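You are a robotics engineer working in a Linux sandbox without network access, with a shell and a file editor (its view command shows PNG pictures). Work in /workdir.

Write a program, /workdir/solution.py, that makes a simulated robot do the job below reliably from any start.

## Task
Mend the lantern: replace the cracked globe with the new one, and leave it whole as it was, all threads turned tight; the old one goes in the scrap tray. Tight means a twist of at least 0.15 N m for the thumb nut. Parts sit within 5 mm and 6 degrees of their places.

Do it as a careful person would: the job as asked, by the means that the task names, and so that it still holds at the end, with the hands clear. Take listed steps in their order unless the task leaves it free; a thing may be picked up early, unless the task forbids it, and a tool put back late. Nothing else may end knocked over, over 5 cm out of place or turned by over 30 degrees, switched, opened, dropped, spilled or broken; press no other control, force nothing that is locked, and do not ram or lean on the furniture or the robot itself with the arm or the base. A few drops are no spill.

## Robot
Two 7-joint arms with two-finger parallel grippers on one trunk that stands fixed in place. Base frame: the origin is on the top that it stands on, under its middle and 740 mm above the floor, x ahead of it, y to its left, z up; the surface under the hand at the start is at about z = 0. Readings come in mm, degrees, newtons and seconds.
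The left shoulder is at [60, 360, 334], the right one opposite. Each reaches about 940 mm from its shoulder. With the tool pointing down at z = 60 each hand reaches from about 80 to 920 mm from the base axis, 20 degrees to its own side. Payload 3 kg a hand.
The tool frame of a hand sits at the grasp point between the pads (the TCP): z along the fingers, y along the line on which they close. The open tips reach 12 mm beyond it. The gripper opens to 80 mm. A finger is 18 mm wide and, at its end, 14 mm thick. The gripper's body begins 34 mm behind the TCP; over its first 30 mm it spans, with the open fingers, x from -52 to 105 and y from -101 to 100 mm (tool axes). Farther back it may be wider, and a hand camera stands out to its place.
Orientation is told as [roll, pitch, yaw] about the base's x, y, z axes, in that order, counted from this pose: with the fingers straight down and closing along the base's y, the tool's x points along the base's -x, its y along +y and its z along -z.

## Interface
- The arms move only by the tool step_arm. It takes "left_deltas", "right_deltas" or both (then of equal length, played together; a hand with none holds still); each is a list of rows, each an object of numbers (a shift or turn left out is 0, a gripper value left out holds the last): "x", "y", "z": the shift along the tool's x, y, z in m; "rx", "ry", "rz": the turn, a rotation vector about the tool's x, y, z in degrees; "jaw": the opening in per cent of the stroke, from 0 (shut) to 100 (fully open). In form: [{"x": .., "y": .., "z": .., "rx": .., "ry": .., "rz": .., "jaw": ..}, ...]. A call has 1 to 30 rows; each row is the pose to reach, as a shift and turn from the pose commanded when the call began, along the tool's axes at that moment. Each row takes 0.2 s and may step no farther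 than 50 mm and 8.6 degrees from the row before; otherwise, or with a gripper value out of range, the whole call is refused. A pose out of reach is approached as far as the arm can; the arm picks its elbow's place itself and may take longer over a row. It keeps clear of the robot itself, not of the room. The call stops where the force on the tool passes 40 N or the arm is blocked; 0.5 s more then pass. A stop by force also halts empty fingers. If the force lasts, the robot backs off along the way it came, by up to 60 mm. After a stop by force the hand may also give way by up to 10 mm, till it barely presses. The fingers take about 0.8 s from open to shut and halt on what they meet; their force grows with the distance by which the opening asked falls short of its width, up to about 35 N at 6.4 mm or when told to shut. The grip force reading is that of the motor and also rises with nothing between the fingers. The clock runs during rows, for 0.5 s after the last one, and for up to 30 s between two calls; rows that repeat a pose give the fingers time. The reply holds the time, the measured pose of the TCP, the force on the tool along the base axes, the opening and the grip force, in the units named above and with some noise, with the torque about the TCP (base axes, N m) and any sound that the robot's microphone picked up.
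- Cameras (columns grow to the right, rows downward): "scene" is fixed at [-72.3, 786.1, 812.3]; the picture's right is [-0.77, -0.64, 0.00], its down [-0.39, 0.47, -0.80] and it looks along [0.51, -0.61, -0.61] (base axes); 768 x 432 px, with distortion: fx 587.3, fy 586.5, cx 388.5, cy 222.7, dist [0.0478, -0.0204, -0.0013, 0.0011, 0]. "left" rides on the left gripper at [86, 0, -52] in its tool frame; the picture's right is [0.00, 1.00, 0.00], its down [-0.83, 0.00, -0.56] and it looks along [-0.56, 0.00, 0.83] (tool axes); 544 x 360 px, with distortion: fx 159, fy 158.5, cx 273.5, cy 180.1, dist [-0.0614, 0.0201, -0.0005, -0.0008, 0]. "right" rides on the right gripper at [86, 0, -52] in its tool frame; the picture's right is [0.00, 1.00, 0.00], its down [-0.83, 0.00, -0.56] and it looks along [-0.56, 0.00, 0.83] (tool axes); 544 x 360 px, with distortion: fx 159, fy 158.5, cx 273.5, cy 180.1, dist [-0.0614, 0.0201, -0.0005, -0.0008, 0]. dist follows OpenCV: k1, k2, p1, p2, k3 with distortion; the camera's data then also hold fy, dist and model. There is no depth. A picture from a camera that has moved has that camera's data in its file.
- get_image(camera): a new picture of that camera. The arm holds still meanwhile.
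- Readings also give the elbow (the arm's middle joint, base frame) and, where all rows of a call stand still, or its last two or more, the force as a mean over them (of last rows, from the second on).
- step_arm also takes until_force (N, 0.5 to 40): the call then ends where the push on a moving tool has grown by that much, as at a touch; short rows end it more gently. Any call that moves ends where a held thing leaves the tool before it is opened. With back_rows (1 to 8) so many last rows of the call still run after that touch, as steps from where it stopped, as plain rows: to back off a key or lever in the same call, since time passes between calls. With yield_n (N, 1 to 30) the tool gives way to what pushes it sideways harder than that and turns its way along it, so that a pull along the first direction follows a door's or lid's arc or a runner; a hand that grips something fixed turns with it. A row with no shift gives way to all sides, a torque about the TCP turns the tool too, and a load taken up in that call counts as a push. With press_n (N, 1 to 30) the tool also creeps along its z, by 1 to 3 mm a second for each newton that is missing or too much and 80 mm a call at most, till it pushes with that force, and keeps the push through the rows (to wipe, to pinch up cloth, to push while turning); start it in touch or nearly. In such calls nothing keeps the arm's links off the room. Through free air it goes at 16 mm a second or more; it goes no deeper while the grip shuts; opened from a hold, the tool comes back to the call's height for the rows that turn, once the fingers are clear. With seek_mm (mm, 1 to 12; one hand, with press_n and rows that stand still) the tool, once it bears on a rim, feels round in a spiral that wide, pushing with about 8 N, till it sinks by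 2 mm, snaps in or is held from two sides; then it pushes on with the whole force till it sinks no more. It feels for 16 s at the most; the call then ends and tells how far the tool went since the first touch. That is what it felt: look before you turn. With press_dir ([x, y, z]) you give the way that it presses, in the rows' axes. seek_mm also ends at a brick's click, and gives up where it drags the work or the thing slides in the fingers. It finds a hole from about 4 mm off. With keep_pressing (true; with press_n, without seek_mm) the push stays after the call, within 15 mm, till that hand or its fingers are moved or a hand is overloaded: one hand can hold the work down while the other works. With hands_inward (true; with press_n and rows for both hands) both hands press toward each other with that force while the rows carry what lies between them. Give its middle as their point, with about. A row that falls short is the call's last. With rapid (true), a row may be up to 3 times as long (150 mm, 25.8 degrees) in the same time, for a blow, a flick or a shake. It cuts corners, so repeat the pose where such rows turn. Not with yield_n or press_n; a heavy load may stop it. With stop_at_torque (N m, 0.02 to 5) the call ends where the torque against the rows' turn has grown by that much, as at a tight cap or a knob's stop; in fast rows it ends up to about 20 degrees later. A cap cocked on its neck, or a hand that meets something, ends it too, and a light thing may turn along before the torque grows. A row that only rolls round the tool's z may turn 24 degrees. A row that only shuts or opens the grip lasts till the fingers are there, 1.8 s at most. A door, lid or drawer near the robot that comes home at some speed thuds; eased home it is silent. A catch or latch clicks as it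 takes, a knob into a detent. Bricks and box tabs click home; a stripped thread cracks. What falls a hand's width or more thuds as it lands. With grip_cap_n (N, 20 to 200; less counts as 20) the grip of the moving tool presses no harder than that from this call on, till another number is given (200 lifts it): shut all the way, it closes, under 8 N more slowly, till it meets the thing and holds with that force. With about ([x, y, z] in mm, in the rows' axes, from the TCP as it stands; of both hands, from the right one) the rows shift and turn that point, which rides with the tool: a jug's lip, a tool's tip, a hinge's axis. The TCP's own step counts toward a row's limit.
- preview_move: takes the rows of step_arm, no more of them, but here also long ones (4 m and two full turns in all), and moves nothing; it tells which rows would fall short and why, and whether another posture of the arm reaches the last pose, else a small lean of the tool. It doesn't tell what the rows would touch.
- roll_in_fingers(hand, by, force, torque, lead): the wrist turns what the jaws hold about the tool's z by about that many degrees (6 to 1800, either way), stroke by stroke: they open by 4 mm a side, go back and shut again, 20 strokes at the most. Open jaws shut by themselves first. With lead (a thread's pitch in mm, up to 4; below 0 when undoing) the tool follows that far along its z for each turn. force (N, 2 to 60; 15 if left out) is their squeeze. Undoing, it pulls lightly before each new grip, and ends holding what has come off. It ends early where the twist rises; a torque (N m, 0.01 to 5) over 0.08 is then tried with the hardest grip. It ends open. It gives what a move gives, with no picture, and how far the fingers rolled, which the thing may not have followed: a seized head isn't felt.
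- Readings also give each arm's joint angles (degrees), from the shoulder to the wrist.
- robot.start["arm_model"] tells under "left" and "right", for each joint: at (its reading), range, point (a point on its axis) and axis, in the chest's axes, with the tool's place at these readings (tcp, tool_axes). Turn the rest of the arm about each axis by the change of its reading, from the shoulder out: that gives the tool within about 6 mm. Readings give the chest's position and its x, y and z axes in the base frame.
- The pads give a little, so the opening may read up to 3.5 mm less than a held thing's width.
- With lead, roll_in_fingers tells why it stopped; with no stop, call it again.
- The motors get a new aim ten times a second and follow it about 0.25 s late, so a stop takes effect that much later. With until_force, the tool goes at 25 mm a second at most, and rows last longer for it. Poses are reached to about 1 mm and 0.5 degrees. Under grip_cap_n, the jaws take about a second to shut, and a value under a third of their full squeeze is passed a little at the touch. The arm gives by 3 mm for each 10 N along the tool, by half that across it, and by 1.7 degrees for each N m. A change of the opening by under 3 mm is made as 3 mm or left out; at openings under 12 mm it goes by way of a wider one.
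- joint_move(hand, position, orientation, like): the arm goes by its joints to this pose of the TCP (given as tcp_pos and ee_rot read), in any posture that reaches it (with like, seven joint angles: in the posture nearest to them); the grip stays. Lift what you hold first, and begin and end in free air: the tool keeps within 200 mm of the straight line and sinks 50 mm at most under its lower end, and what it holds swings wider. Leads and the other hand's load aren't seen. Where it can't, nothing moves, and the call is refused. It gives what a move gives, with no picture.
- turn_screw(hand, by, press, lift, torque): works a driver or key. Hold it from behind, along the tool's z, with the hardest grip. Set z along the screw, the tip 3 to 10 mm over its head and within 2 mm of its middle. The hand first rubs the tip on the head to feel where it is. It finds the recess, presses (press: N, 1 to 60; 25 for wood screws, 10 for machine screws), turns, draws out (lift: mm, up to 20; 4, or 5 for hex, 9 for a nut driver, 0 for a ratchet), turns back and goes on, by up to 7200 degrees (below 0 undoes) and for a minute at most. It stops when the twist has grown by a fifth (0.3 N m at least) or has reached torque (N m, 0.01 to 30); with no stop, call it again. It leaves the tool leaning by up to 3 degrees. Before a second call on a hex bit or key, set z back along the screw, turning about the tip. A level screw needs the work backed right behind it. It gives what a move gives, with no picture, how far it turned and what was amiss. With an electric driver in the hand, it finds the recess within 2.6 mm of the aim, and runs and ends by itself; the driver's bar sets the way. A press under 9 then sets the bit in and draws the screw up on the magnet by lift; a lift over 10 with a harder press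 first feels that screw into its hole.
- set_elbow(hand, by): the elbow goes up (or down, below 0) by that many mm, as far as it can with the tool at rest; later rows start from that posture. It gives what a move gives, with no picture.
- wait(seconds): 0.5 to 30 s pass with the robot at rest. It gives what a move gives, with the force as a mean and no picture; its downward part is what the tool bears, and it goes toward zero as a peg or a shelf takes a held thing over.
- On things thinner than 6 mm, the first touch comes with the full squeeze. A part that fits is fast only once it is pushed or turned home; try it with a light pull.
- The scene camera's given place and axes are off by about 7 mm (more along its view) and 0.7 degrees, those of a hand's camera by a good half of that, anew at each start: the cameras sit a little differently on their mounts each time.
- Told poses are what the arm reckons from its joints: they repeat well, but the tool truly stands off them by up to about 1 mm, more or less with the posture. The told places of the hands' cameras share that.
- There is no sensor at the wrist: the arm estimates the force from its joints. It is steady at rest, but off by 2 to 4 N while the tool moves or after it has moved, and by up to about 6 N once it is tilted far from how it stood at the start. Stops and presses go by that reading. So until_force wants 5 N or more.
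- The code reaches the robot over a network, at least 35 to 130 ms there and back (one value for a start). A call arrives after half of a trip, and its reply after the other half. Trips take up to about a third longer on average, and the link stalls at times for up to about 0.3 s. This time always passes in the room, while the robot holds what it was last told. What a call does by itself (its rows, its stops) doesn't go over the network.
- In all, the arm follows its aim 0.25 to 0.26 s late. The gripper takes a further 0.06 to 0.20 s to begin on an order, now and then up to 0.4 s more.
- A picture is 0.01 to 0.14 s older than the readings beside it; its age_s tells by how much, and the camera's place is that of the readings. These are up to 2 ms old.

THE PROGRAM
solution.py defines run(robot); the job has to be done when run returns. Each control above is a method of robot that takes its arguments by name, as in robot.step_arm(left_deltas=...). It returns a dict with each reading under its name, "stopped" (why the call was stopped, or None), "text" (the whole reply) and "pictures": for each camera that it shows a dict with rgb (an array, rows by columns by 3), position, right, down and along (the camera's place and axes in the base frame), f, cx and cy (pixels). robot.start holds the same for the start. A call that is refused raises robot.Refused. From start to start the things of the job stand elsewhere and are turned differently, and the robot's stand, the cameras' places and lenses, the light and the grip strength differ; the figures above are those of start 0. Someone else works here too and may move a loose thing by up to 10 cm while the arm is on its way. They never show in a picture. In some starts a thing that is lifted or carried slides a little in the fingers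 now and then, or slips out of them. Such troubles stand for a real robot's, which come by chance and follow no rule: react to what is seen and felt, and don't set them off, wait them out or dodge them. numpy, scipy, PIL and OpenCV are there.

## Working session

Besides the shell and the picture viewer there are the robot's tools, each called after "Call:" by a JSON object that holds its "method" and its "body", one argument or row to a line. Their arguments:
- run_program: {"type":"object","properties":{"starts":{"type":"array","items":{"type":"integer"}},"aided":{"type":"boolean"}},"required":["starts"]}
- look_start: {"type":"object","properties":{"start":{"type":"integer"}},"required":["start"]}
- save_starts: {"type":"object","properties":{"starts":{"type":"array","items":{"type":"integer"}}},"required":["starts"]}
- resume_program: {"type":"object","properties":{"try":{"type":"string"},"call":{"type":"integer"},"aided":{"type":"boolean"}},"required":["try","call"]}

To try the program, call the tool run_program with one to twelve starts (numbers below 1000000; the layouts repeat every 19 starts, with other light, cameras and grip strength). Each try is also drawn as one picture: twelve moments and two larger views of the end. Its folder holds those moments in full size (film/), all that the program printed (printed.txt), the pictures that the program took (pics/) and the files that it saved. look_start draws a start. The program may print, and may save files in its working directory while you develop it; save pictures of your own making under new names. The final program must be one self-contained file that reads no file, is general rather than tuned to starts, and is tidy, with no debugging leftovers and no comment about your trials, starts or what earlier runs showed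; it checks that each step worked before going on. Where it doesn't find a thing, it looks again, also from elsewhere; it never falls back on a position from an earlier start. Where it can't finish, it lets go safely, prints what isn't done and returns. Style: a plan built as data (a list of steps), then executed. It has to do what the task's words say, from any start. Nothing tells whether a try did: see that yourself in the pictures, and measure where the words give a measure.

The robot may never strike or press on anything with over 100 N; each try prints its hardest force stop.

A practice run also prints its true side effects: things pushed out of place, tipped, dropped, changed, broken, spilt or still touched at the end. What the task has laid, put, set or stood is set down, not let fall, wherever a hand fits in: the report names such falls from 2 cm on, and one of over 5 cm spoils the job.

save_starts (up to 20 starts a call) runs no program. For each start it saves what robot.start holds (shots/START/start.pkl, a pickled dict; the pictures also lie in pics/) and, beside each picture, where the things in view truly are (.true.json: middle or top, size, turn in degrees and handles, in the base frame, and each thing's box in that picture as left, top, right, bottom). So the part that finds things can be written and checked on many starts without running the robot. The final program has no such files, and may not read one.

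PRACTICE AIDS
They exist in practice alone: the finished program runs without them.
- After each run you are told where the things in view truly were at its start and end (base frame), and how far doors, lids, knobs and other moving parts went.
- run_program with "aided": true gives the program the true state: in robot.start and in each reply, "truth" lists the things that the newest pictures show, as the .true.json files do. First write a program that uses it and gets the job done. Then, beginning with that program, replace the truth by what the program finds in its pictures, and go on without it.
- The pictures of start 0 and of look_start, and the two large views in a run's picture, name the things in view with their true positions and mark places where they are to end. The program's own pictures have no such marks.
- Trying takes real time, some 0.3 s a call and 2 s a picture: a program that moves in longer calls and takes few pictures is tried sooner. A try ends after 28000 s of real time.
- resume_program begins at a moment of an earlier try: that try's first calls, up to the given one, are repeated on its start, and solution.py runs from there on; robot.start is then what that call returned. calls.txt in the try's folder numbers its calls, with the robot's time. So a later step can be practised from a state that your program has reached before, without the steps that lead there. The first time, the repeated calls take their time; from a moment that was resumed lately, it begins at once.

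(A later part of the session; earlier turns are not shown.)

```bash
cd /workdir; cat src/c_parts.py src/e_view.py
```

```text
# ---------------------------------------------------------------- the lantern's parts

ROD_TOP = 258.5
NUT_HOME = 248.2   # height of the nut's foot when it is screwed down
TRAY_FLOOR = 4.0
SIDE_TILT = 65.0   # the rod would meet the palm of a hand that took the guard or a globe from above


@dataclass(frozen=True)
class Shape:
    """A round body. Circles: (radius, height) of its edges. Solids: (low, high, their radii, bore)."""
    circles: tuple
    solids: tuple = ()

    @property
    def radius(self):
        return max(radius for radius, _ in self.circles)

    @property
    def height(self):
        return max(height for _, height in self.circles)

    def with_on_top(self, other, seat):
        return Shape(self.circles + tuple((radius, height + seat) for radius, height in other.circles),
                     self.solids + tuple((low + seat, high + seat, *rest) for low, high, *rest in other.solids))


@dataclass(frozen=True)
class Part:
    name: str
    shape: Shape
    colour: str
    patch: tuple            # radius and height of a ring on it that has this colour
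    seat: float             # height of its foot where it is put on the lantern
    entry: float            # height of its foot where it meets what it slides onto
    tip: float              # the fingertips reach down to this height over its foot
    width: float            # opening of the fingers on it
    opening: float          # opening to come and go with
    tilt: float = 0.0
    period: float = 0.0     # it goes back turned as it was, give or take this angle (0: any turn will do)
    leans: tuple = (0, 90)  # it can rest with its axis at these angles to the vertical
    two_way: bool = False   # both ends are alike
    plain: tuple = ()       # circles on its top that show no edge, where its underside would


BASE = Shape(((41.3, 117), (26, 122.5), (63.5, 48.5), (63.5, 0)),
             ((0, 48.5, 63.5, 63.5, 0), (48.5, 80, 63.5, 40, 0), (112, 117, 41.3, 41.3, 0)))
GLASS = Shape(((29.2, 82), (29.2, 48), (29.2, 34), (29.2, 0)))

NUT = Part("thumb nut",
           Shape(((3, 14), (11.5, 14), (12.5, 5), (7, 0), (3, 0)), ((5, 13.5, 12.5, 12.5, 0), (0, 5, 7, 7, 0))),
           "brass", patch=(7.5, 9.5), seat=254.3, entry=ROD_TOP, tip=2.5, width=23.7, opening=46,
           leans=(0, 90, 180), plain=((6.5, 14), (7.3, 14), (8, 14)))
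CAP = Part("vent cap", Shape(((3.5, 16), (23, 17), (23, 0), (3.5, 1)), ((0, 17, 23, 23, 5),)),
           "grey", patch=(14, 8.5), seat=231.5, entry=ROD_TOP, tip=2.5, width=44.6, opening=70,
           period=360, two_way=True)
SHADE = Part("lantern shade",
             Shape(((54, 2.2), (10.8, 24), (3.5, 23)), ((0, 12, 54, 11, 5), (12, 24, 10.8, 10.8, 5))),
             "green", patch=(38, 6), seat=208, entry=ROD_TOP, tip=13.5, width=21.2, opening=48, period=360, leans=(0,))
GUARD = Part("globe guard",
             Shape(((21, 97.5), (36.4, 86.5), (36.5, 3), (32.5, 3)),
                   ((84, 97.5, 24, 24, 21), (82, 86.5, 36.4, 36.4, 21))),
             "grey", patch=(30, 86), seat=118, entry=200, tip=88.3, width=47.5, opening=80, tilt=SIDE_TILT, period=90)
NEW_GLOBE = Part("new globe", GLASS, "grey", patch=(29, 41), seat=118, entry=124, tip=60, width=57, opening=80,
                 tilt=SIDE_TILT, two_way=True)
OLD_GLOBE = replace(NEW_GLOBE, name="cracked globe")


@dataclass(frozen=True)
class Lie:
    """How a round thing lies: the middle of its foot, and the direction from foot to top."""
    foot: np.ndarray
    axis: np.ndarray

    @property
    def lean(self):
        return float(np.degrees(np.arccos(np.clip(self.axis[2], -1, 1))))

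    def at(self, height):
        return self.foot + height * self.axis

    def ring(self, radius, height, count=24):
        first = unit(np.cross(self.axis, np.eye(3)[np.abs(self.axis).argmin()]))
        angle = np.linspace(0, 2 * np.pi, count, endpoint=False)[:, None]
        return self.at(height) + radius * (np.cos(angle) * first + np.sin(angle) * np.cross(self.axis, first))

    def lowest(self, shape):
        slope = np.hypot(*self.axis[:2])
        return min(self.at(height)[2] - radius * slope for radius, height in shape.circles + ((0, 0),))


def standing(foot):
    return Lie(np.array(foot, float), UP)


def resting(part, spot, axis):
    """The part on the surface at `spot`, with its coloured ring over that spot."""
    lie = Lie(spot - part.patch[1] * axis, axis)
    return Lie(lie.foot + UP * (spot[2] - lie.lowest(part.shape)), axis)


def tip_depth(tilt):
    """How far the fingertips' lowest edge lies under the TCP."""
    return 12 * abs(np.cos(np.radians(tilt))) + 9 * abs(np.sin(np.radians(tilt)))


def body_depth(tilt):
    """How far the rest of the hand reaches under the TCP."""
    return (Chain.HAND[:, 3] - Chain.HAND[:, :3] @ tool_axes(0, tilt)[2]).max()


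@dataclass(frozen=True)
class Hold:
    """A part in the fingers: its foot and axis in the tool frame."""
    part: Part
    foot: np.ndarray
    axis: np.ndarray

    @classmethod
    def of(cls, part, lie, tcp, axes):
        return cls(part, (lie.foot - tcp) @ axes, lie.axis @ axes)

    @classmethod
    def planned(cls, part, lie, azimuth, tilt):
        """The hold of a hand that takes the part across its round side."""
        axes = tool_axes(azimuth, tilt)
        level = cls.of(part, lie, lie.foot, axes).level
        tcp = lie.at(part.tip + tip_depth(level))
        tcp[2] = max(tcp[2], lie.lowest(part.shape) + max(tip_depth(tilt), body_depth(tilt)) + 1.5)
        return cls.of(part, lie, tcp, axes)

    @property
    def level(self):
        """The hand's tilt at which the part is upright."""
        return float(np.degrees(np.arctan2(self.axis[0], -self.axis[2])))

    def lie(self, tcp, axes):
        return Lie(tcp + axes @ self.foot, axes @ self.axis)

    def pose(self, foot, azimuth, tilt):
        return make_pose(foot - tool_axes(azimuth, tilt) @ self.foot, azimuth, tilt)

    def down_on(self, spot, azimuth):
        """The pose that sets the part on a surface, as nearly upright as the hand's bulk allows."""
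        for tilt in np.linspace(self.level, 0, 90):
            lie = self.lie(np.zeros(3), tool_axes(0, tilt))
            height = -lie.lowest(self.part.shape)
            if -50 < tilt < 80 and height > body_depth(tilt) + 2:
                break
        return self.pose(spot + UP * (height + lie.foot[2]), azimuth, tilt)


# ---------------------------------------------------------------- pictures

HAND_ROW = 296   # from this row on, a picture shows the gripper's body


def ramp(values, zero, one):
    return ((values - zero) / (one - zero)).clip(0, 1)


@dataclass
class Camera:
    mount: np.ndarray         # shift and turn from its told place to its true one
    wood: np.ndarray = None   # the hue of the table top as this camera sees it


class View:
    """A picture of the hand's camera, with its edges and colours."""

    def __init__(self, picture, arm, camera):
        self.picture, self.camera = picture, camera
        self.position = np.array(picture["position"], float)
        self.axes = np.column_stack([picture[name] for name in ("right", "down", "along")])
        self.open = np.ones(picture["rgb"].shape[:2], np.float32)
        self.hide_hand(arm)
        rgb = cv2.GaussianBlur(picture["rgb"].astype(np.float32), (0, 0), 0.7)
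        hue = np.log(rgb[..., :2] + 4) - np.log(rgb[..., 1:] + 4)
        if camera.wood is None:
            table = grid(range(150, 600, 10), range(-400, 100, 10), [0]).reshape(-1, 3)
            camera.wood = np.median(self.sample(hue, self.project(table)), 0)
        red, yellow = np.moveaxis(hue - camera.wood, -1, 0)
        self.colours = {"wood": ramp(np.abs(red), 0.13, 0.09) * ramp(yellow, -0.15, -0.10) * ramp(yellow, 0.3, 0.2),
                        "green": ramp(red, -0.4, -0.55),
                        "red": ramp(red, 0.25, 0.45),
                        "brass": ramp(yellow - 0.7 * red.clip(0), 0.12, 0.35) * ramp(red, -0.45, -0.3),
                        "grey": ramp(red + yellow, -0.08, -0.3) * ramp(red, -0.55, -0.4) * ramp(red, 0.25, 0.1)}
        grain = unit(np.exp([camera.wood.sum(), camera.wood[1], 0]).astype(np.float32))
        plain = rgb - 0.6 * (rgb @ grain)[..., None] * grain
        self.slopes = [cv2.Sobel(plain, cv2.CV_32F, *order) / 8 for order in ((1, 0), (0, 1))]

    def hide(self, points):
        corners = cv2.convexHull(self.project(points).clip(-500, 1000).astype(np.int32))
        cv2.fillConvexPoly(self.open, corners, 0)

    def hide_hand(self, arm):
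        def box(*spans):
            return arm.tcp + grid(*spans).reshape(-1, 3) @ arm.axes.T

        for side in (-1, 1):
            inner = arm.width / 2
            tip = box((-11, 11), side * np.array([inner - 1, inner + 16]), (-10, 13))
            self.hide(tip)
            self.hide(np.vstack([box((-11, 11), side * np.array([inner + 1, inner + 17]), (-8, 8)),
                                 box((-12, 14), side * np.array([inner + 4, inner + 42]), (-36, -30))]))
        self.open[HAND_ROW:] = 0

    def project(self, points, shift=0.0):
        """Column and row of points; far off the picture for those behind the camera."""
        mount = self.camera.mount + shift
        ray = (points - self.position) @ self.axes - mount[..., :3]
        ray = ray - np.cross(np.radians(mount[..., 3:]), ray)
        x, y = np.moveaxis((ray[..., :2] / ray[..., 2:].clip(1e-3)).clip(-3, 3), -1, 0)
        picture = self.picture
        k1, k2, p1, p2, k3 = picture["dist"]
        r2 = x * x + y * y
        gain = 1 + r2 * (k1 + r2 * (k2 + r2 * k3))
        column = picture["cx"] + picture["f"] * (x * gain + 2 * p1 * x * y + p2 * (r2 + 2 * x * x))
        row = picture["cy"] + picture["fy"] * (y * gain + 2 * p2 * x * y + p1 * (r2 + 2 * y * y))
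        return np.where(ray[..., 2:] > 1, np.stack([column, row], -1), -1000)

    @staticmethod
    def sample(image, pixels):
        flat = pixels.reshape(-1, 2).astype(np.float32)
        grid = np.pad(flat, ((0, 1024 - len(flat) % 1024), (0, 0))).reshape(-1, 1024, 2)
        values = cv2.remap(image, grid, None, cv2.INTER_LINEAR).reshape(-1, *image.shape[2:])
        return values[:len(flat)].reshape(pixels.shape[:-1] + image.shape[2:])

    def shows(self, colour, points):
        """How much each point has this colour, and how far it is in sight."""
        pixels = self.project(points)
        return self.sample(self.colours[colour], pixels), self.sample(self.open, pixels)

    def hide_part(self, shape, lie):
        self.hide(np.vstack([lie.ring(radius + 2, height) for radius, height in shape.circles]))

    def edge(self, pixels, normals):
        """How much more the colour changes along the normals than across them."""
        gx, gy = (self.sample(slope, pixels) for slope in self.slopes)
        nx, ny = normals[..., :1], normals[..., 1:]
        return (np.linalg.norm(gx * nx + gy * ny, axis=-1) - np.linalg.norm(gy * nx - gx * ny, axis=-1)).clip(0)


class Match:
    """Lays the circles of a round shape onto the edges in some views.

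    A try is 11 numbers: a shift of the foot along `basis`, a turn about the first two directions
    of the basis, and a change of the camera's mount.
    """

    def __init__(self, views, shape, lie, basis=None):
        self.views, self.lie = views, lie
        self.basis = np.eye(3) if basis is None else basis
        points = np.vstack([lie.ring(radius, height, int(np.clip(2 * radius, 16, 60))) - lie.foot
                            for radius, height in shape.circles])
        tangents = unit(np.cross(lie.axis, points))
        shown = [~self.covered(shape, points, view) for view in views]
        self.outlines = [np.stack([points[keep], points[keep] + tangents[keep] / 10]) for keep in shown]

    def covered(self, shape, points, view):
        """Which points the shape itself hides from the camera."""
        toward = unit(view.position - self.lie.foot - points)
        rise = toward @ self.lie.axis + 1e-9
        hidden = np.zeros(len(points), bool)
        for low, high, low_radius, high_radius, bore in shape.solids:
            crossings = (np.linspace(low + 0.3, high - 0.3, 8) - (points @ self.lie.axis)[:, None]) / rise[:, None]
            way = np.hstack([crossings, np.tile(np.geomspace(2, 80, 10), (len(points), 1))]).clip(0)
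            ray = points[:, None] + way[..., None] * toward[:, None]
            height = ray @ self.lie.axis
            radius = np.linalg.norm(ray - height[..., None] * self.lie.axis, axis=-1)
            wall = np.interp(height, [low, high], [low_radius, high_radius]) - 0.1
            hidden |= ((height > low + 0.1) & (height < high - 0.1) & (radius < wall) & (radius > bore + 0.1)).any(1)
        return hidden

    def placed(self, tries):
        turns = Rotation.from_rotvec(tries[:, 3:5] @ self.basis[:2], degrees=True).as_matrix()
        return self.lie.foot + tries[:, :3] @ self.basis, turns

    def trace(self, tries):
        """For each view: the view, pixels and normals of the outline (tries by points by 2)."""
        feet, turns = self.placed(tries)
        for view, outline in zip(self.views, self.outlines):
            points = feet[:, None] + outline[:, None] @ turns.transpose(0, 2, 1)
            pixels, ahead = view.project(points, tries[:, None, 5:])
            yield view, pixels, unit(ahead - pixels)[..., ::-1] * [1, -1]

    def scores(self, tries):
        """The share of the outline in sight that lies on an edge."""
        total, count = 0.0, 15.0
        for view, pixels, normals in self.trace(tries):
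            seen, edge = view.sample(view.open, pixels), view.edge(pixels, normals)
            total, count = total + (seen * edge / (edge + 2.5)).sum(1), count + seen.sum(1)
        return total / count

    def scan(self, *spans):
        """The best try of a grid over the first numbers, and its score."""
        tries = np.pad(grid(*spans).reshape(-1, len(spans)), ((0, 0), (0, 11 - len(spans))))
        scores = self.scores(tries)
        return tries[scores.argmax()], scores.max()

    def refine(self, first, spread, reaches=(2.5, 2, 1.5, 1.5)):
        """Draw the outline to the nearest edges; `spread` tells how far each number may stray."""
        spread = np.pad(np.array(spread, float), (0, 11 - len(spread)))
        now = first
        for reach in reaches:
            offsets = np.arange(-reach, reach + 0.1, 0.25)
            slopes, misses, weights = [], [], []
            for view, pixels, normals in self.trace(now + np.vstack([np.zeros(11), np.eye(11) / 100])):
                normal = normals[0]
                across = pixels[0, :, None] + offsets[:, None] * normal[:, None]
                edge = view.edge(across, normal[:, None]) * view.sample(view.open, across)
                best = (edge * np.exp(-0.25 * (offsets / reach) ** 2)).argmax(1)
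                peak = edge.max(1) * (np.abs(offsets[best]) < reach - 0.1)
                slopes.append(100 * ((pixels[1:] - pixels[0]) * normal).sum(-1).T * spread)
                misses.append(offsets[best])
                weights.append(peak / (peak + 4) * view.sample(view.open, pixels[0]))
            slope, miss, weight = map(np.concatenate, (slopes, misses, weights))
            strayed, step = (now - first) / spread.clip(1e-9), np.zeros(11)
            for scale in (2.0, 1.0, 0.6, 0.4):
                trust = weight / (1 + ((miss - slope @ step) / scale) ** 2) ** 2
                step = np.linalg.solve(slope.T * trust @ slope + np.eye(11), slope.T * trust @ miss - strayed)
            now = now + step * spread
        return now

    def result(self, best):
        """The lie of a try, and its score."""
        feet, turns = self.placed(best[None])
        return Lie(feet[0], turns[0] @ self.lie.axis), float(self.scores(best[None])[0])
```

```bash
cd /workdir; cat src/f_world.py src/d_plan.py
```

```text
# ---------------------------------------------------------------- what stands where

CELL = 5.0
CELLS = grid(np.arange(-100, 900, CELL), np.arange(-700, 700, CELL), [0])[:, :, 0]
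FIXED_HEIGHT = 270.0   # whatever stands at or beyond the table's edges is taken to be this high
SURE = 0.3             # the score from which a match counts


def votes(views, colour, height, blur):
    """How much most views show this colour at that height over each cell; NaN where none sees it."""
    shares = []
    for view in views:
        share, seen = view.shows(colour, CELLS + UP * height)
        share, seen = (ndimage.gaussian_filter(image, blur / CELL) for image in (share * seen, seen))
        shares.append(np.where(seen > 0.6, share / seen.clip(0.1), np.nan))
    shares = np.sort(shares, 0)
    return np.take_along_axis(shares, ((np.isfinite(shares).sum(0) - 1) // 3).clip(0)[None], 0)[0]


def peaks(scores, count, spacing, least):
    scores, found = np.nan_to_num(scores), []
    while len(found) < count and scores.max() > least:
        found.append(CELLS[np.unravel_index(scores.argmax(), scores.shape)].copy())
        scores = np.where(apart(CELLS, found[-1]) < spacing, least, scores)
    return found


def span(reach, step):
    return step * np.arange(-round(reach / step), round(reach / step) + 1)


def upright_basis(axis):
    across = unit(np.cross(UP, axis + [1e-6, 0, 0]))
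    return np.array([UP, across, np.cross(UP, across)])


def any_axes(part):
    """The directions that the axis of a resting part may have."""
    axes = [UP] + [-UP] * (180 in part.leans)
    if 90 in part.leans:
        axes += [heading(yaw) for yaw in np.arange(0, 180 if part.two_way else 360, 7.5 if part.tilt else 15)]
    return axes


def on_lantern(foot):
    return foot[..., 2] > 100


def likeness(views, part, lie, edge_score):
    """The score of the edges, lessened for edges on a plain face and where the part's colour is not there."""
    if part.plain:
        edge_score -= Match(views, Shape(part.plain, part.shape.solids), lie).scores(np.zeros((1, 11)))[0] / 2
    share, seen = np.hstack([view.shows(part.colour, lie.ring(*part.patch)) for view in views])
    return edge_score * (0.4 + 0.6 * ramp((share * seen).sum() / (seen.sum() + 1), 0.03, 0.3))


def tray_outline(margin):
    """Points round the tray's rim, in its own axes."""
    half = np.array([75.0, 60.0, 0.0]) + [margin, margin, 0]
    corners = half * [[1, 1, 0], [-1, 1, 0], [-1, -1, 0], [1, -1, 0], [1, 1, 0]]
    return np.vstack([np.linspace(a, b, 9, endpoint=False) for a, b in zip(corners, corners[1:])])


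def turned(points, yaw):
    return points @ Rotation.from_euler("z", yaw, degrees=True).as_matrix().T


class World:
    """What is known of the table and the things on it."""

    def __init__(self):
        self.lantern = self.tray = self.tray_yaw = self.free = self.wall = None
        self.stack = {OLD_GLOBE: OLD_GLOBE.seat, GUARD: GUARD.seat, SHADE: SHADE.seat, CAP: CAP.seat, NUT: NUT_HOME}
        self.loose = {}                 # part: how it lies on the table
        self.lost = {NEW_GLOBE: None}   # part: where it was last
        self.avoided = []               # spots where something was in the way

    def lie(self, part):
        return standing(self.lantern + UP * self.stack[part]) if part in self.stack else self.loose[part]

    def drop(self, part):
        """Forget where a part is."""
        for record in (self.stack, self.loose, self.lost):
            record.pop(part, None)

    def lose(self, part, last):
        self.drop(part)
        self.lost[part] = last

    def place(self, part, lie):
        self.drop(part)
        if on_lantern(lie.foot):
            self.stack[part] = lie.foot[2]
        else:
            self.loose[part] = lie

    def in_tray(self, point):
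        return bool((np.abs(turned(point - self.tray, -self.tray_yaw)[:2]) < [70, 55]).all())

    def surface(self, point):
        return np.append(point[:2], TRAY_FLOOR * self.in_tray(point))

    def lantern_shape(self):
        shape = BASE
        for part, seat in self.stack.items():
            shape = shape.with_on_top(part.shape, seat)
        return shape

    def posts(self, without=None):
        """Upright cylinders that cover the things on the table: x, y, radius, top."""
        body = [(64, 55), (52, 85), (42, 125), (12, 185), (4, ROD_TOP)]
        body += [(part.shape.radius, seat + part.shape.height) for part, seat in self.stack.items() if part != without]
        posts = [(*self.lantern[:2], radius, top) for radius, top in body]
        posts += [(x, y, 4, 30) for x, y, _ in self.tray + turned(tray_outline(-2), self.tray_yaw)]
        posts += [(x, y, 30, 30) for x, y, _ in self.avoided]
        for part, lie in self.loose.items():
            if part != without:
                radius, height = part.shape.radius, part.shape.height
                top = max(lie.foot[2], lie.at(height)[2]) + radius * np.hypot(*lie.axis[:2])
                posts += [(*lie.at(share * height)[:2], radius, top) for share in (0.2, 0.8)]
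        return posts

    @staticmethod
    def cell(points):
        index = ((points[..., :2] - CELLS[0, 0, :2]) / CELL).round().astype(int).clip(0, np.array(CELLS.shape[:2]) - 1)
        return index[..., 0], index[..., 1]

    def room_at(self, points):
        """Distance from the table's edges and from what is fixed on it."""
        return self.free[self.cell(points)]

    # Finding things in pictures.

    def map_table(self, views):
        """The table is what can be reached from the lantern without crossing anything large and grey."""
        blocked = (np.nan_to_num(votes(views, "grey", 40, 10), nan=1) > 0.25) & (apart(CELLS, self.lantern) > 85)
        patches, _ = ndimage.label(blocked)
        blocked &= np.bincount(patches.ravel())[patches] * CELL ** 2 > 130 ** 2
        regions, _ = ndimage.label(ndimage.binary_opening(~blocked, np.ones((9, 9))))
        table = regions == regions[self.cell(self.lantern)]
        self.free = CELL * ndimage.distance_transform_edt(np.pad(table, 1))[1:-1, 1:-1]
        self.wall = CELLS[self.free > 100, 0].max() + 100

    def match_lantern(self, views, near, reach, step):
        match = Match(views, self.lantern_shape(), standing(near))
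        first, _ = match.scan(span(reach, step), span(reach, step))
        lie, score = match.result(match.refine(first, [step, step]))
        return lie.foot, score

    def note_lantern(self, foot, score):
        """Take a new sighting; one that agrees with those before is averaged with them."""
        if score < SURE:
            raise Trouble("the lantern is not in sight")
        agrees = self.lantern is not None and apart(foot, self.lantern) < 3
        self.lantern = self.lantern + 0.4 * (foot - self.lantern) if agrees else foot

    def find_lantern(self, views):
        found = [self.match_lantern(views, spot, 36, 3) for spot in peaks(votes(views, "green", 40, 20), 3, 70, 0.2)]
        self.note_lantern(*max(found, key=lambda item: item[1], default=(None, 0)))

    def follow_lantern(self, views):
        self.note_lantern(*self.match_lantern(views, self.lantern, 6, 1.5))

    def find_tray(self, views):
        outlines = np.stack([tray_outline(-8), tray_outline(8)]) + UP * 30
        found = []
        for start, yaw in product(peaks(votes(views, "red", 20, 30), 1, 1, 0.3), range(0, 180, 6)):
            centres = start + grid(span(30, 5), span(30, 5), [0]).reshape(-1, 3)
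            points = centres[:, None, None] + turned(outlines, yaw)
            red, seen = np.stack([view.shows("red", points) for view in views], 1)
            scores = ((red[:, :, 0] - red[:, :, 1]) * seen.min(2)).mean((0, 2))
            found.append((scores.max(), centres[scores.argmax()], yaw))
        score, *place = max(found, key=lambda item: item[0], default=(0,))
        if score < SURE:
            raise Trouble("the scrap tray is not in sight")
        self.tray, self.tray_yaw = place

    def likely_spots(self, views, part):
        """Places on the table that have the part's colour and belong to nothing else."""
        scores = votes(views, part.colour, min(part.patch[1], 60), part.shape.radius / 1.7)
        scores[(self.free < part.shape.radius) | (apart(CELLS, self.lantern) < 72)] = 0
        for other, lie in self.loose.items():
            if other.colour == part.colour:
                scores[apart(CELLS, lie.at(other.patch[1])) < other.shape.radius + 15] = 0
        if self.lost[part] is not None:
            scores /= 1 + apart(CELLS, self.lost[part]) / 600
        return peaks(scores, 4, 45, 0.04)

    def match_lie(self, views, part, near, axes):
        """The best way for the part to rest on the table about `near`, and its score."""
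        rough = []
        for axis in axes:
            match = Match(views, part.shape, resting(part, self.surface(near), axis), upright_basis(axis))
            rough.append((match, *match.scan([0], span(24, 2), span(24, 2))))
        found = []
        for match, first, _ in sorted(rough, key=lambda item: -item[2])[:5]:
            swing = 5 * (abs(match.lie.axis[2]) < 0.98)
            lie, score = match.result(match.refine(first, [0.2, 3, 3, swing], (3.5, 2.5, 2, 1.5)))
            found.append((lie, likeness(views, part, lie, score)))
        return max(found, key=lambda item: item[1])

    def match_on_rod(self, views, part):
        """The height at which the part best fits onto the rod, and the score."""
        found = []
        for height in np.arange(NUT_HOME if part == NUT else part.seat, part.seat + 6.5, 2):
            match = Match(views, part.shape, standing(self.lantern + UP * height), upright_basis(UP))
            lie, score = match.result(match.refine(np.zeros(11), [0.7, 0.7, 0.7]))
            found.append((float(lie.foot[2]), likeness(views, part, lie, score)))
        return max(found, key=lambda item: item[1])

    def note_missing(self, view):
        """Names the things at whose places the view shows the bare table, and forgets where such parts are."""
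        def bare(colour, points):
            (own, seen), (wood, _) = view.shows(colour, points), view.shows("wood", points)
            return (wood * seen * ramp(own, 0.25, 0.05)).mean()

        probes = [("lantern", "green", standing(self.lantern).ring(55, 40)),
                  ("scrap tray", "red", self.tray + turned(tray_outline(-10), self.tray_yaw) + UP * 20)]
        gone = [name for name, colour, points in probes if bare(colour, points) > 0.25]
        for part, lie in list(self.loose.items()):
            if bare(part.colour, lie.ring(*part.patch)) > 0.65:
                self.lose(part, lie.foot)
                gone.append(part.name)
        return gone


# ---------------------------------------------------------------- routes

TRAVEL_HEIGHT = 400.0
BACK_OFF = 70.0
AZIMUTHS = np.arange(0.0, 360.0, 15.0)
# Upright cylinders that belong to the robot: x, y, radius, top. The first is the working arm's own base.
OWN_POSTS = [(60, -360, 90, 420), (0, 0, 50, 130), (60, 0, 30, 125), (-25, 0, 30, 300), (-65, 0, 30, 500),
             (-110, 0, 35, 900), (60, 360, 95, 140), (60, 360, 60, 720), (10, 305, 50, 390), (110, 415, 50, 390)]
AMPLE = np.repeat([30.0, 12.0, 40.0], [len(Chain.HAND), 4, 9])   # gaps for the hand, the fingers and the forearm
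GOOD_ROOM, LEAST_ROOM = 0.3, -0.1


@dataclass(frozen=True)
class Route:
    """Poses to go through. Its room to joint limits and to what stands about is 1 if ample, 0 if none."""
    way: np.ndarray = None
    posture: np.ndarray = None   # joint angles at the first pose
    room: float = -np.inf
    merit: float = -np.inf
    hold: Hold = None
    goal: np.ndarray = None


def best_route(routes):
    return max(routes, key=lambda route: route.merit, default=Route())


def free_lift(foot):
    """How far a part has to rise from here before it may go sideways."""
    return np.where(on_lantern(foot), ROD_TOP + 18 - foot[..., 2], 105.0)


def outside(across, above):
    """Distance from a cylinder, given those from its side and its top; below 0 inside."""
    return np.hypot(across.clip(0), above.clip(0)) + np.maximum(across, above).clip(max=0)


class Routes:
    """Finds ways for the arm."""

    def __init__(self, chain, world):
        self.chain, self.world = chain, world

    def clearance(self, q, part, hold, working):
        """Room round the arm and what it holds. A hand that is `working` on the lantern may come near it."""
        world = self.world
        centres, radii = self.chain.spheres(q, part.opening if part else 80.0)
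        heights, forearm = centres[..., 2], np.arange(len(radii)) >= len(radii) - 9
        gaps = np.minimum(outside(world.room_at(centres), heights - FIXED_HEIGHT), world.wall - centres[..., 0])
        gaps[:, forearm] = np.minimum(gaps, heights)[:, forearm]
        room, lowest = ((gaps - radii) / AMPLE).min(1), (heights - radii).min()
        if hold:
            tcp, tool, _, _ = self.chain.forward(q)
            foot = tcp + tool @ hold.foot
            room = np.minimum(room, outside(world.room_at(foot) - part.shape.radius, foot[:, 2] - FIXED_HEIGHT) / 15)
            lowest = min(lowest, foot[:, 2].min())
        for index, post in enumerate(np.array(OWN_POSTS + world.posts(without=part), float)):
            radius, top = post[2:]
            if top < lowest - 40:
                continue
            gaps = outside(apart(centres, post) - radius, heights - top) - radii
            gaps /= AMPLE if top > 45 else AMPLE.clip(max=15)
            hand = gaps[:, ~forearm].min(1)
            if hold:
                hand = np.minimum(hand, outside(apart(foot, post) - radius - part.shape.radius, foot[:, 2] - top) / 15)
            if not (working and apart(post, world.lantern) < 1):
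                room = np.minimum(room, hand)
            if index:
                room = np.minimum(room, gaps[:, forearm].min(1))
        return room

    def follow(self, q, ways, part=None, hold=None, working=False):
        """Follow ways (n by k by 5) from postures q. Returns room, degrees of joint travel, last postures."""
        room, travel = np.ones(len(q)), np.zeros(len(q))
        for a, b in zip(ways.transpose(1, 0, 2)[:-1], ways.transpose(1, 0, 2)[1:]):
            count = int(np.ceil(max(np.linalg.norm((b - a)[:, :3], axis=1).max() / 45,
                                    np.abs(b - a)[:, 3:].max() / 14, 1)))
            for k in range(1, count + 1):
                new, miss = self.chain.reach(q, a + (b - a) * k / count, 3)
                travel += np.abs(new - q).max(1)
                q = new
                room = np.minimum.reduce([room, (self.chain.margin(q) - 4) / 22 - 2 * (miss > 4), (q[:, 3] - 32) / 20,
                                          self.clearance(q, part, hold, working)])
        return room, travel, q

    def posture(self, pose, now):
        """A posture for a pose in free air, not far from the present one."""
        _, q = self.chain.postures(pose[None])
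        if not len(q):
            raise Trouble("a lookout is out of reach")
        return q[(self.chain.margin(q).clip(max=25) * 8 - np.abs(q[:, 2]) - np.abs(q - now).max(1) / 3).argmax()]

    def circuit(self, spot, stations):
        """The best way down over a spot and through stations (height, turn), with the fingers down."""
        ways = np.stack([make_pose(spot + UP * height, AZIMUTHS + turn, 0.0)
                         for height, turn in [(TRAVEL_HEIGHT, 0), *stations]], 1)
        index, q = self.chain.postures(ways[:, 0])
        if not len(q):
            return Route()
        room, travel, _ = self.follow(q, ways[index])
        merit = room - (travel + np.abs(q[:, 2])) / 1000
        return best_route(map(Route, ways[index], q, room, merit))

    def carries(self, hold, q, starts, goals, turn):
        """Ways on from lifted poses to set the part down at one of the goals, best turned by `turn`.

        Returns for each the index of its start, the way, the goal, its room and its cost.
        """
        part, working = hold.part, on_lantern(goals[0])
        keeps_turn = working and part.period and turn is not None
        turns = np.arange(-360.0, 361.0, 30.0) + (wrap(turn) if keeps_turn else 0)
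        index, choice, by, bend = grid(range(len(q)), range(len(goals)), turns[np.abs(turns) <= 270],
                                       [0.6, 1.0]).reshape(-1, 4).T
        index, goal = index.astype(int), np.array(goals)[choice.astype(int)]
        first = starts[index]
        down = hold.down_on(goal, first[:, 3] + by)
        over, back = raised(down, free_lift(goal)), drawn_back(down, BACK_OFF)
        share = np.where(first[:, 2] > over[:, 2], bend, 1 - bend)[:, None]
        via = at_height(first + share * (over - first), np.maximum(first[:, 2], over[:, 2]))
        ways = np.stack([first, via, over, down, back, at_height(back, TRAVEL_HEIGHT)], 1)
        room, travel, last = self.follow(q[index], ways[:, :3], part, hold)
        room_down, _, last = self.follow(last, ways[:, 2:4], part, hold, working)
        room_away, _, _ = self.follow(last, ways[:, 3:], part, None, working)
        cost = travel / 1000 + 0.06 * bend + 0.15 * choice + np.abs(down[:, 4] - hold.level) / 25
        if keeps_turn:
            cost += 0.9 * (np.abs(wrap((by - turn) * 360 / part.period)) > 1)
        return index, ways, goal, np.minimum.reduce([room, room_down, room_away]), cost

    def carry(self, hold, q, start, goals, turn):
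        """The best way on with a part in the hand."""
        _, ways, goal, room, cost = self.carries(hold, q[None], start[None], goals, turn)
        best = (room - cost - 10 * (room < LEAST_ROOM)).argmax()
        return Route(ways[best], q, room[best], room[best] - cost[best], hold, goal[best])

    def fetch(self, part, lie, azimuths, tilt, goals, turn=None):
        """The best way to a part, from one of the azimuths, that also leads on to one of the goals."""
        hold = Hold.planned(part, lie, azimuths[0], tilt)
        grasp = hold.pose(lie.foot, azimuths, tilt)
        near = drawn_back(grasp, BACK_OFF)
        ways = np.stack([at_height(near, TRAVEL_HEIGHT), near, grasp, raised(grasp, free_lift(lie.foot))], 1)
        index, q = self.chain.postures(ways[:, 0])
        if not len(q):
            return Route()
        ways = ways[index]
        room, travel, last = self.follow(q, ways, part, working=on_lantern(lie.foot))
        cost = (travel / 4 + np.abs(q[:, 2])) / 1000
        keep = np.argsort(cost - room)[:32 // len(goals)]
        index, _, goal, room_on, cost_on = self.carries(hold, last[keep], ways[keep, -1], goals, turn)
        index = keep[index]
        room = np.minimum(room[index], room_on)
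        merit = room - cost[index] - cost_on - 10 * (room < LEAST_ROOM)
        best = merit.argmax()
        return Route(ways[index[best]], q[index[best]], room[best], merit[best], hold, goal[best])

    def rescue(self, part, lie):
        """The best way to take a part that is tipped or hemmed in, so as to stand it on a free spot."""
        if abs(lie.axis[2]) > 0.98:
            grips = [(AZIMUTHS, tilt) for tilt in (-25.0, 0.0, 25.0, 45.0)]
        else:
            grips = [(np.array([bearing(lie.axis) + side]), tilt) for side in (0, 180) for tilt in range(-25, 46, 10)]
        goals = self.parking(part)[:2]
        return best_route(self.fetch(part, lie, azimuths, tilt, goals) for azimuths, tilt in grips)

    def parking(self, part):
        """Free spots for a part, within easy reach and near the lantern."""
        world = self.world
        posts = world.posts(without=part) + [(*world.tray[:2], 30, 90)]
        posts += [(*last[:2], 100, other.shape.height) for other, last in world.lost.items() if last is not None]
        from_tall, from_low = 150 if part.tilt else 120, part.shape.radius + 40
        lack = from_tall + 20 - world.free
        for post in np.array(posts, float):
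            lack = np.maximum(lack, (from_tall if post[3] > 45 else from_low) + post[2] - apart(CELLS, post))
        stretch = np.abs(apart(CELLS, self.chain.shoulder) - 520) - 110
        faults = 25 * lack.clip(0) + 2 * stretch.clip(0) + apart(CELLS, world.lantern)
        return peaks(-faults, 4, 110, -faults.min() - 350)
```

```bash
cd /workdir; cat src/g_job.py
```

```text
# ---------------------------------------------------------------- the job

IDLE_POSTURE = np.array([42.0, 0, -95, 105, 0, 75, 0])   # the left arm, out of the way
LOOKOUTS = np.array([[350, -60, 480, 180, 25], [330, -270, 430, 190, 25], [620, -330, 430, 260, 25],
                     [600, -10, 430, 100, 25], [320, 150, 430, 170, 25]], float)
LOOKOUT_SHIFTS = [[0, 0, 0, 0, 0], [-30, 30, 0, 15, 0], [10, -40, 0, -15, 0]]
ROUND_THE_LANTERN = [(330, 0), (290, 90), (330, 180)]
FEELING_ROUND = [np.zeros(3)] + [radius * heading(angle + 36 * radius) for radius in (1.25, 2.5) for angle in (0, 180, 90, 270)]
TIGHT = 0.25   # N m; the task asks for 0.15 at least
SEATED = 2.1   # a part that bears within this height over its place is home
TRIES = 8


class Job:
    def __init__(self, robot):
        self.robot = robot
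        self.arm = Arm(robot, "right")
        self.camera = Camera(np.zeros(6))
        self.world = World()
        self.routes = Routes(self.arm.chain, self.world)
        self.shifts = cycle(LOOKOUT_SHIFTS)
        self.hold = None
        # How far a part is turned from how it sat on the lantern; while it is held, less the hand's azimuth.
        self.turns = dict.fromkeys(self.world.stack, 0.0)

    # The steps of the plan.

    def make_room(self):
        Arm(self.robot, "left").swing_to(IDLE_POSTURE)

    def look_round(self):
        """Find everything afresh."""
        world, shift = self.world, next(self.shifts)
        views = [self.look_from(pose + shift) for pose in LOOKOUTS]
        world.find_lantern(views)
        world.find_tray(views)
        if not self.camera.mount.any():
            world.map_table(views)
            self.calibrate(views)
            world.find_tray(views)
            world.map_table(views)
        for view in views:
            world.note_missing(view)
            view.hide_part(world.lantern_shape(), standing(world.lantern))
        for part in list(world.lost):
            self.search(part, views)

    def set_aside(self, part):
        self.bring(part, lambda: self.routes.parking(part))

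    def scrap(self, part):
        self.bring(part, lambda: [self.world.tray + UP * TRAY_FLOOR])

    def fit(self, part):
        self.bring(part, lambda: [self.world.lantern + UP * part.seat])

    def tighten(self, part):
        world = self.world
        if part not in world.stack:
            self.fit(part)
        self.glance()
        self.reach(self.routes.fetch(part, world.lie(part), AZIMUTHS, part.tilt, [world.lie(part).foot]))
        tight = self.roll("torque asked for", by=1800, lead=1.0, torque=TIGHT)
        self.back_off(part)
        views = self.look_over(world.lantern, ROUND_THE_LANTERN)
        if not (self.find_on_lantern(part, views, NUT_HOME, within=1.5) and tight):
            self.fit(part)
            raise Trouble("it did not run down tight")

    def look_it_over(self):
        world = self.world
        self.look_round()
        if not world.in_tray(world.lie(OLD_GLOBE).at(OLD_GLOBE.patch[1])):
            self.scrap(OLD_GLOBE)
        self.rise()

    # Looking.

    def look(self):
        return View(self.robot.get_image(camera=self.arm.hand)["pictures"][self.arm.hand], self.arm, self.camera)

    def look_from(self, pose):
        self.travel(self.routes.posture(pose, self.arm.joints))
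        return self.look()

    def look_over(self, spot, *circuits):
        """Views of a spot from the first of the circuits that has room."""
        for stations in circuits:
            route = self.routes.circuit(spot, stations)
            if route.room > GOOD_ROOM:
                self.travel(route.posture)
                views = []
                for pose in route.way[1:]:
                    self.arm.move(pose, step=40, opening=80)
                    views.append(self.look())
                return views
        raise Trouble("there is no room for a close look")

    def calibrate(self, views):
        """Find the camera's true place on the hand: all views then agree on where the lantern stands."""
        world = self.world
        match = Match(views + self.look_over(world.lantern, ROUND_THE_LANTERN), world.lantern_shape(),
                      standing(world.lantern))
        spread, reaches = [5, 5, 0, 0, 0, 4, 4, 6, 0.5, 0.5, 0.5], (12, 10, 8, 8, 6, 6, 4, 4, 3, 3, 2, 1.5, 1.5)
        tries = np.array([match.refine(depth * np.eye(11)[7], spread, reaches) for depth in (-5, 0, 5)])
        best = tries[match.scores(tries).argmax()]
        lie, score = match.result(best)
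        if score < SURE:
            raise Trouble("the views of the lantern do not agree")
        world.lantern, self.camera.mount = lie.foot, best[5:]

    def glance(self):
        self.check(self.look_from(LOOKOUTS[0]))

    def check(self, view):
        gone = self.world.note_missing(view)
        if gone:
            raise Trouble(f"the {gone[0]} is not where it was")

    def search(self, part, views):
        world, last = self.world, self.world.lost[part]
        if last is not None and apart(last, world.lantern) < 80:
            with suppress(Trouble):
                return self.find_on_lantern(part, self.look_over(world.lantern, ROUND_THE_LANTERN), part.seat)
        heights = [part.shape.height + 80, part.shape.height + 150, 330]
        for spot in world.likely_spots(views, part):
            with suppress(Trouble):
                close = self.look_over(spot, *[[(height, 0), (height, 90), (height, 180)] for height in heights])
                return self.find_on_table(part, close, spot, any_axes(part))
        raise Trouble(f"the {part.name} is not in sight")

    def find_on_lantern(self, part, views, expected, within=3.5):
        """Find a part on the rod. Returns whether it sits at the expected height."""
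        world = self.world
        world.place(part, standing(world.lantern + UP * expected))
        try:
            world.follow_lantern(views)
            height, score = world.match_on_rod(views, part)
        finally:
            world.lose(part, world.lantern)
        if score < SURE:
            raise Trouble(f"the {part.name} is not on the lantern")
        there = abs(height - expected) < within
        world.place(part, standing(world.lantern + UP * (expected if there else height)))
        return there

    def find_on_table(self, part, views, near, axes):
        lie, score = self.world.match_lie(views, part, near, axes)
        self.world.lose(part, self.world.lost.get(part, near))
        if score < SURE:
            raise Trouble(f"the {part.name} is not where it should be")
        self.world.place(part, lie)

    def watch_hold(self):
        """See whether the part has slid in the fingers. Returns the view."""
        arm, part, view = self.arm, self.hold.part, self.look()
        if abs(arm.width - part.width) > 4:
            raise Slipped("it is no longer in the fingers")
        lie, across = self.hold.lie(arm.tcp, arm.axes), arm.axes[:, 1]
        pivot = (arm.tcp - lie.foot) @ lie.axis
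        match = Match([view], Shape(()).with_on_top(part.shape, -pivot), Lie(lie.at(pivot), lie.axis),
                      np.array([across, np.cross(UP, across), UP]))
        _, unmoved = match.result(match.refine(np.zeros(11), [0.2, 1, 1, 1]))
        first, _ = match.scan([0], span(9, 1.5), span(9, 1.5), span(20, 4))
        slid, score = match.result(match.refine(first, [0.2, 1.5, 1.5, 3]))
        if score > unmoved + 0.16:
            self.hold = Hold.of(part, Lie(slid.at(-pivot), slid.axis), arm.tcp, arm.axes)
        view.hide_part(part.shape, self.hold.lie(arm.tcp, arm.axes))
        return view

    # Handling.

    def rise(self):
        if self.arm.tcp[2] < TRAVEL_HEIGHT - 5:
            self.arm.move(at_height(self.arm.pose, TRAVEL_HEIGHT), step=45)

    def travel(self, posture):
        self.rise()
        if np.abs(posture - self.arm.joints).max() > 1:
            self.arm.swing_to(posture)

    def bring(self, part, goals):
        """Take a part to one of its goals. One that is tipped or hemmed in is first stood on a free spot."""
        self.glance()
        for _ in range(4):
            lie, usual = self.world.lie(part), Route()
            if lie.lean < 10:
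                usual = self.routes.fetch(part, lie, AZIMUTHS, part.tilt, goals(), self.turn_home(part))
            rescue = Route() if usual.room > GOOD_ROOM or on_lantern(lie.foot) else self.routes.rescue(part, lie)
            if rescue.room < usual.room + GOOD_ROOM:
                self.take(usual)
                return self.put(goals())
            self.take(rescue)
            self.put(self.routes.parking(part))
        raise Trouble(f"the {part.name} does not stand")

    def turn_home(self, part, azimuth=0.0):
        return -self.turns[part] - azimuth if part in self.turns else None

    def reach(self, route):
        """Bring the open fingers round a part, by where a close view shows it."""
        if route.room < LEAST_ROOM:
            raise Trouble("there is no room for the arm")
        arm, world, part = self.arm, self.world, route.hold.part
        _, near, grasp, _ = route.way
        planned = world.lie(part)
        self.travel(route.posture)
        self.check(self.look())
        arm.move(near, step=40, opening=part.opening)
        if part in world.stack:
            self.find_on_lantern(part, [self.look()], planned.foot[2])
        else:
            self.find_on_table(part, [self.look()], planned.at(part.patch[1]), [planned.axis])
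        lie = world.lie(part)
        if np.linalg.norm(lie.foot - planned.foot) > 15:
            raise Trouble(f"the {part.name} has moved")
        swing = wrap(bearing(lie.axis) - bearing(planned.axis)) if abs(lie.axis[2]) < 0.98 else 0.0
        grasp = route.hold.pose(lie.foot, grasp[3] + swing, grasp[4])
        arm.move(drawn_back(grasp, 40))
        if not arm.try_move(grasp, step=5, until_force=8):
            arm.settle(grasp)
        if np.linalg.norm(arm.tcp - grasp[:3]) > 3:
            raise Trouble(f"something is in the way to the {part.name}")

    def roll(self, outcome, **turning):
        """Turn the nut in the fingers until the arm reports the outcome."""
        for _ in range(6):
            stopped = self.arm.call("roll_in_fingers", hand=self.arm.hand, force=30, **turning)
            if stopped:
                return outcome in stopped
        return False

    def take(self, route):
        self.reach(route)
        arm, world, part = self.arm, self.world, route.hold.part
        foot = world.lie(part).foot
        if part == NUT and part in world.stack and not self.roll("come off", by=-1800, lead=-1.0):
            raise Trouble("the thumb nut does not come off")
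        arm.jaws(0)
        if abs(arm.width - part.width) > 3.5:
            raise Trouble(f"the fingers did not close on the {part.name}")
        grasp, self.hold = arm.pose, route.hold
        world.drop(part)
        if part in self.turns:
            self.turns[part] -= grasp[3]
        if arm.try_move(raised(grasp, free_lift(foot)), step=5, until_force=12):
            arm.try_move(grasp, step=3, until_force=6)
            self.release(foot)
            raise Trouble(f"the {part.name} does not come free")

    def put(self, goals):
        arm, world, part = self.arm, self.world, self.hold.part
        route = self.routes.carry(self.hold, arm.joints, arm.pose, goals, self.turn_home(part, arm.pose[3]))
        if route.room < LEAST_ROOM:
            raise Trouble(f"there is no room to carry the {part.name}")
        arm.move(*route.way[:3])
        view, goal, azimuth = self.watch_hold(), route.goal, route.way[3, 3]
        if on_lantern(goal) or world.in_tray(goal):
            self.check(view)
        (self.slide_on if on_lantern(goal) else self.set_down)(goal, azimuth)
        upright = self.hold.lie(arm.tcp, arm.axes).lean < 5
        self.release(goal)
        self.back_off(part)
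        if not on_lantern(goal):
            self.find_on_table(part, [self.look()], goal, [UP] if upright else any_axes(part))
        elif not self.find_on_lantern(part, [self.look()], part.seat, within=4.2):
            raise Trouble(f"the {part.name} does not sit down")

    def come_down(self, goal, azimuth, height):
        """Bring the part to that height over its goal, and see that it is still held as it was."""
        pose = raised(self.hold.down_on(goal, azimuth), height)
        if abs(self.arm.tcp[2] - pose[2]) > 8:
            self.arm.try_move(pose, step=5, until_force=9)
            self.watch_hold()

    def press_down(self, goal, azimuth):
        """Lower the part until it bears. Returns how high over its goal it is then."""
        down = self.hold.down_on(goal, azimuth)
        self.arm.settle(at_height(down, self.arm.tcp[2]))
        for force in (6, 9):
            if not self.arm.try_move(raised(down, -10), step=3, until_force=force):
                raise Trouble(f"there is nothing under the {self.hold.part.name}")
            if self.arm.tcp[2] < down[2] + SEATED:
                break
        return self.arm.tcp[2] - down[2]

    def set_down(self, goal, azimuth):
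        self.come_down(goal, azimuth, 20)
        if self.press_down(goal, azimuth) > 12:
            self.world.avoided.append(goal)
            raise Trouble(f"something is in the way under the {self.hold.part.name}")

    def slide_on(self, goal, azimuth):
        """Lower the part onto the lantern; where it catches, try again a little to the side."""
        part = self.hold.part
        for offset in FEELING_ROUND:
            self.come_down(goal, azimuth, part.entry + 12 - goal[2])
            if abs(self.hold.level - part.tilt) > 12:
                raise Trouble(f"the {part.name} has turned in the fingers")
            if self.press_down(goal + offset, azimuth) < SEATED:
                return
        raise Trouble(f"the {part.name} does not go on")

    def release(self, spot):
        part, self.hold = self.hold.part, None
        self.world.lose(part, spot)
        if part in self.turns:
            self.turns[part] += self.arm.pose[3]
        self.arm.jaws(part.opening)

    def back_off(self, part):
        self.arm.move(drawn_back(self.arm.pose, BACK_OFF), step=20, opening=part.opening)

    # When things go wrong.

    def free_hand(self):
        """Set aside what is held, and go up."""
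        if self.hold is None:
            self.arm.jaws(80)
        self.rise()
        if self.hold:
            self.put(self.routes.parking(self.hold.part))
            self.rise()

    def note_slip(self):
        if self.hold:
            self.turns.pop(self.hold.part, None)
            self.release(self.arm.tcp)
            self.arm.call("wait", seconds=3)

    def attempt(self, action, *parts):
        """Do one step; after any trouble, take stock and try again."""
        for count in range(TRIES):
            try:
                try:
                    if count:
                        self.free_hand()
                        self.look_round()
                    action(self, *parts)
                    return True
                except Slipped:
                    self.note_slip()
                    raise
            except Trouble as trouble:
                print(f"  trouble: {trouble}")
        return False

    def let_go(self):
        """Leave the hand empty and clear, as gently as can be."""
        with suppress(Trouble):
            self.free_hand()
        with suppress(Trouble):
            if self.hold:
                self.arm.try_move(at_height(self.arm.pose, 0), step=5, until_force=6)
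                self.release(self.arm.tcp)
            self.rise()


PLAN = [
    ("move the left arm out of the way", Job.make_room),
    ("find the lantern, the new globe and the scrap tray", Job.look_round),
    ("unscrew the thumb nut and set it aside", Job.set_aside, NUT),
    ("lift off the vent cap", Job.set_aside, CAP),
    ("lift off the shade", Job.set_aside, SHADE),
    ("lift off the globe guard", Job.set_aside, GUARD),
    ("put the cracked globe into the scrap tray", Job.scrap, OLD_GLOBE),
    ("fit the new globe", Job.fit, NEW_GLOBE),
    ("put the globe guard back", Job.fit, GUARD),
    ("put the shade back", Job.fit, SHADE),
    ("put the vent cap back", Job.fit, CAP),
    ("set the thumb nut on its thread", Job.fit, NUT),
    ("turn the thumb nut tight", Job.tighten, NUT),
    ("look the work over", Job.look_it_over),
]


def run(robot):
    job = Job(robot)
    for index, (title, *step) in enumerate(PLAN):
        print(title)
        if not job.attempt(*step):
            job.let_go()
            print("Not done:", "; ".join(title for title, *_ in PLAN[index:]))
            return
    print("The lantern is mended.")
```

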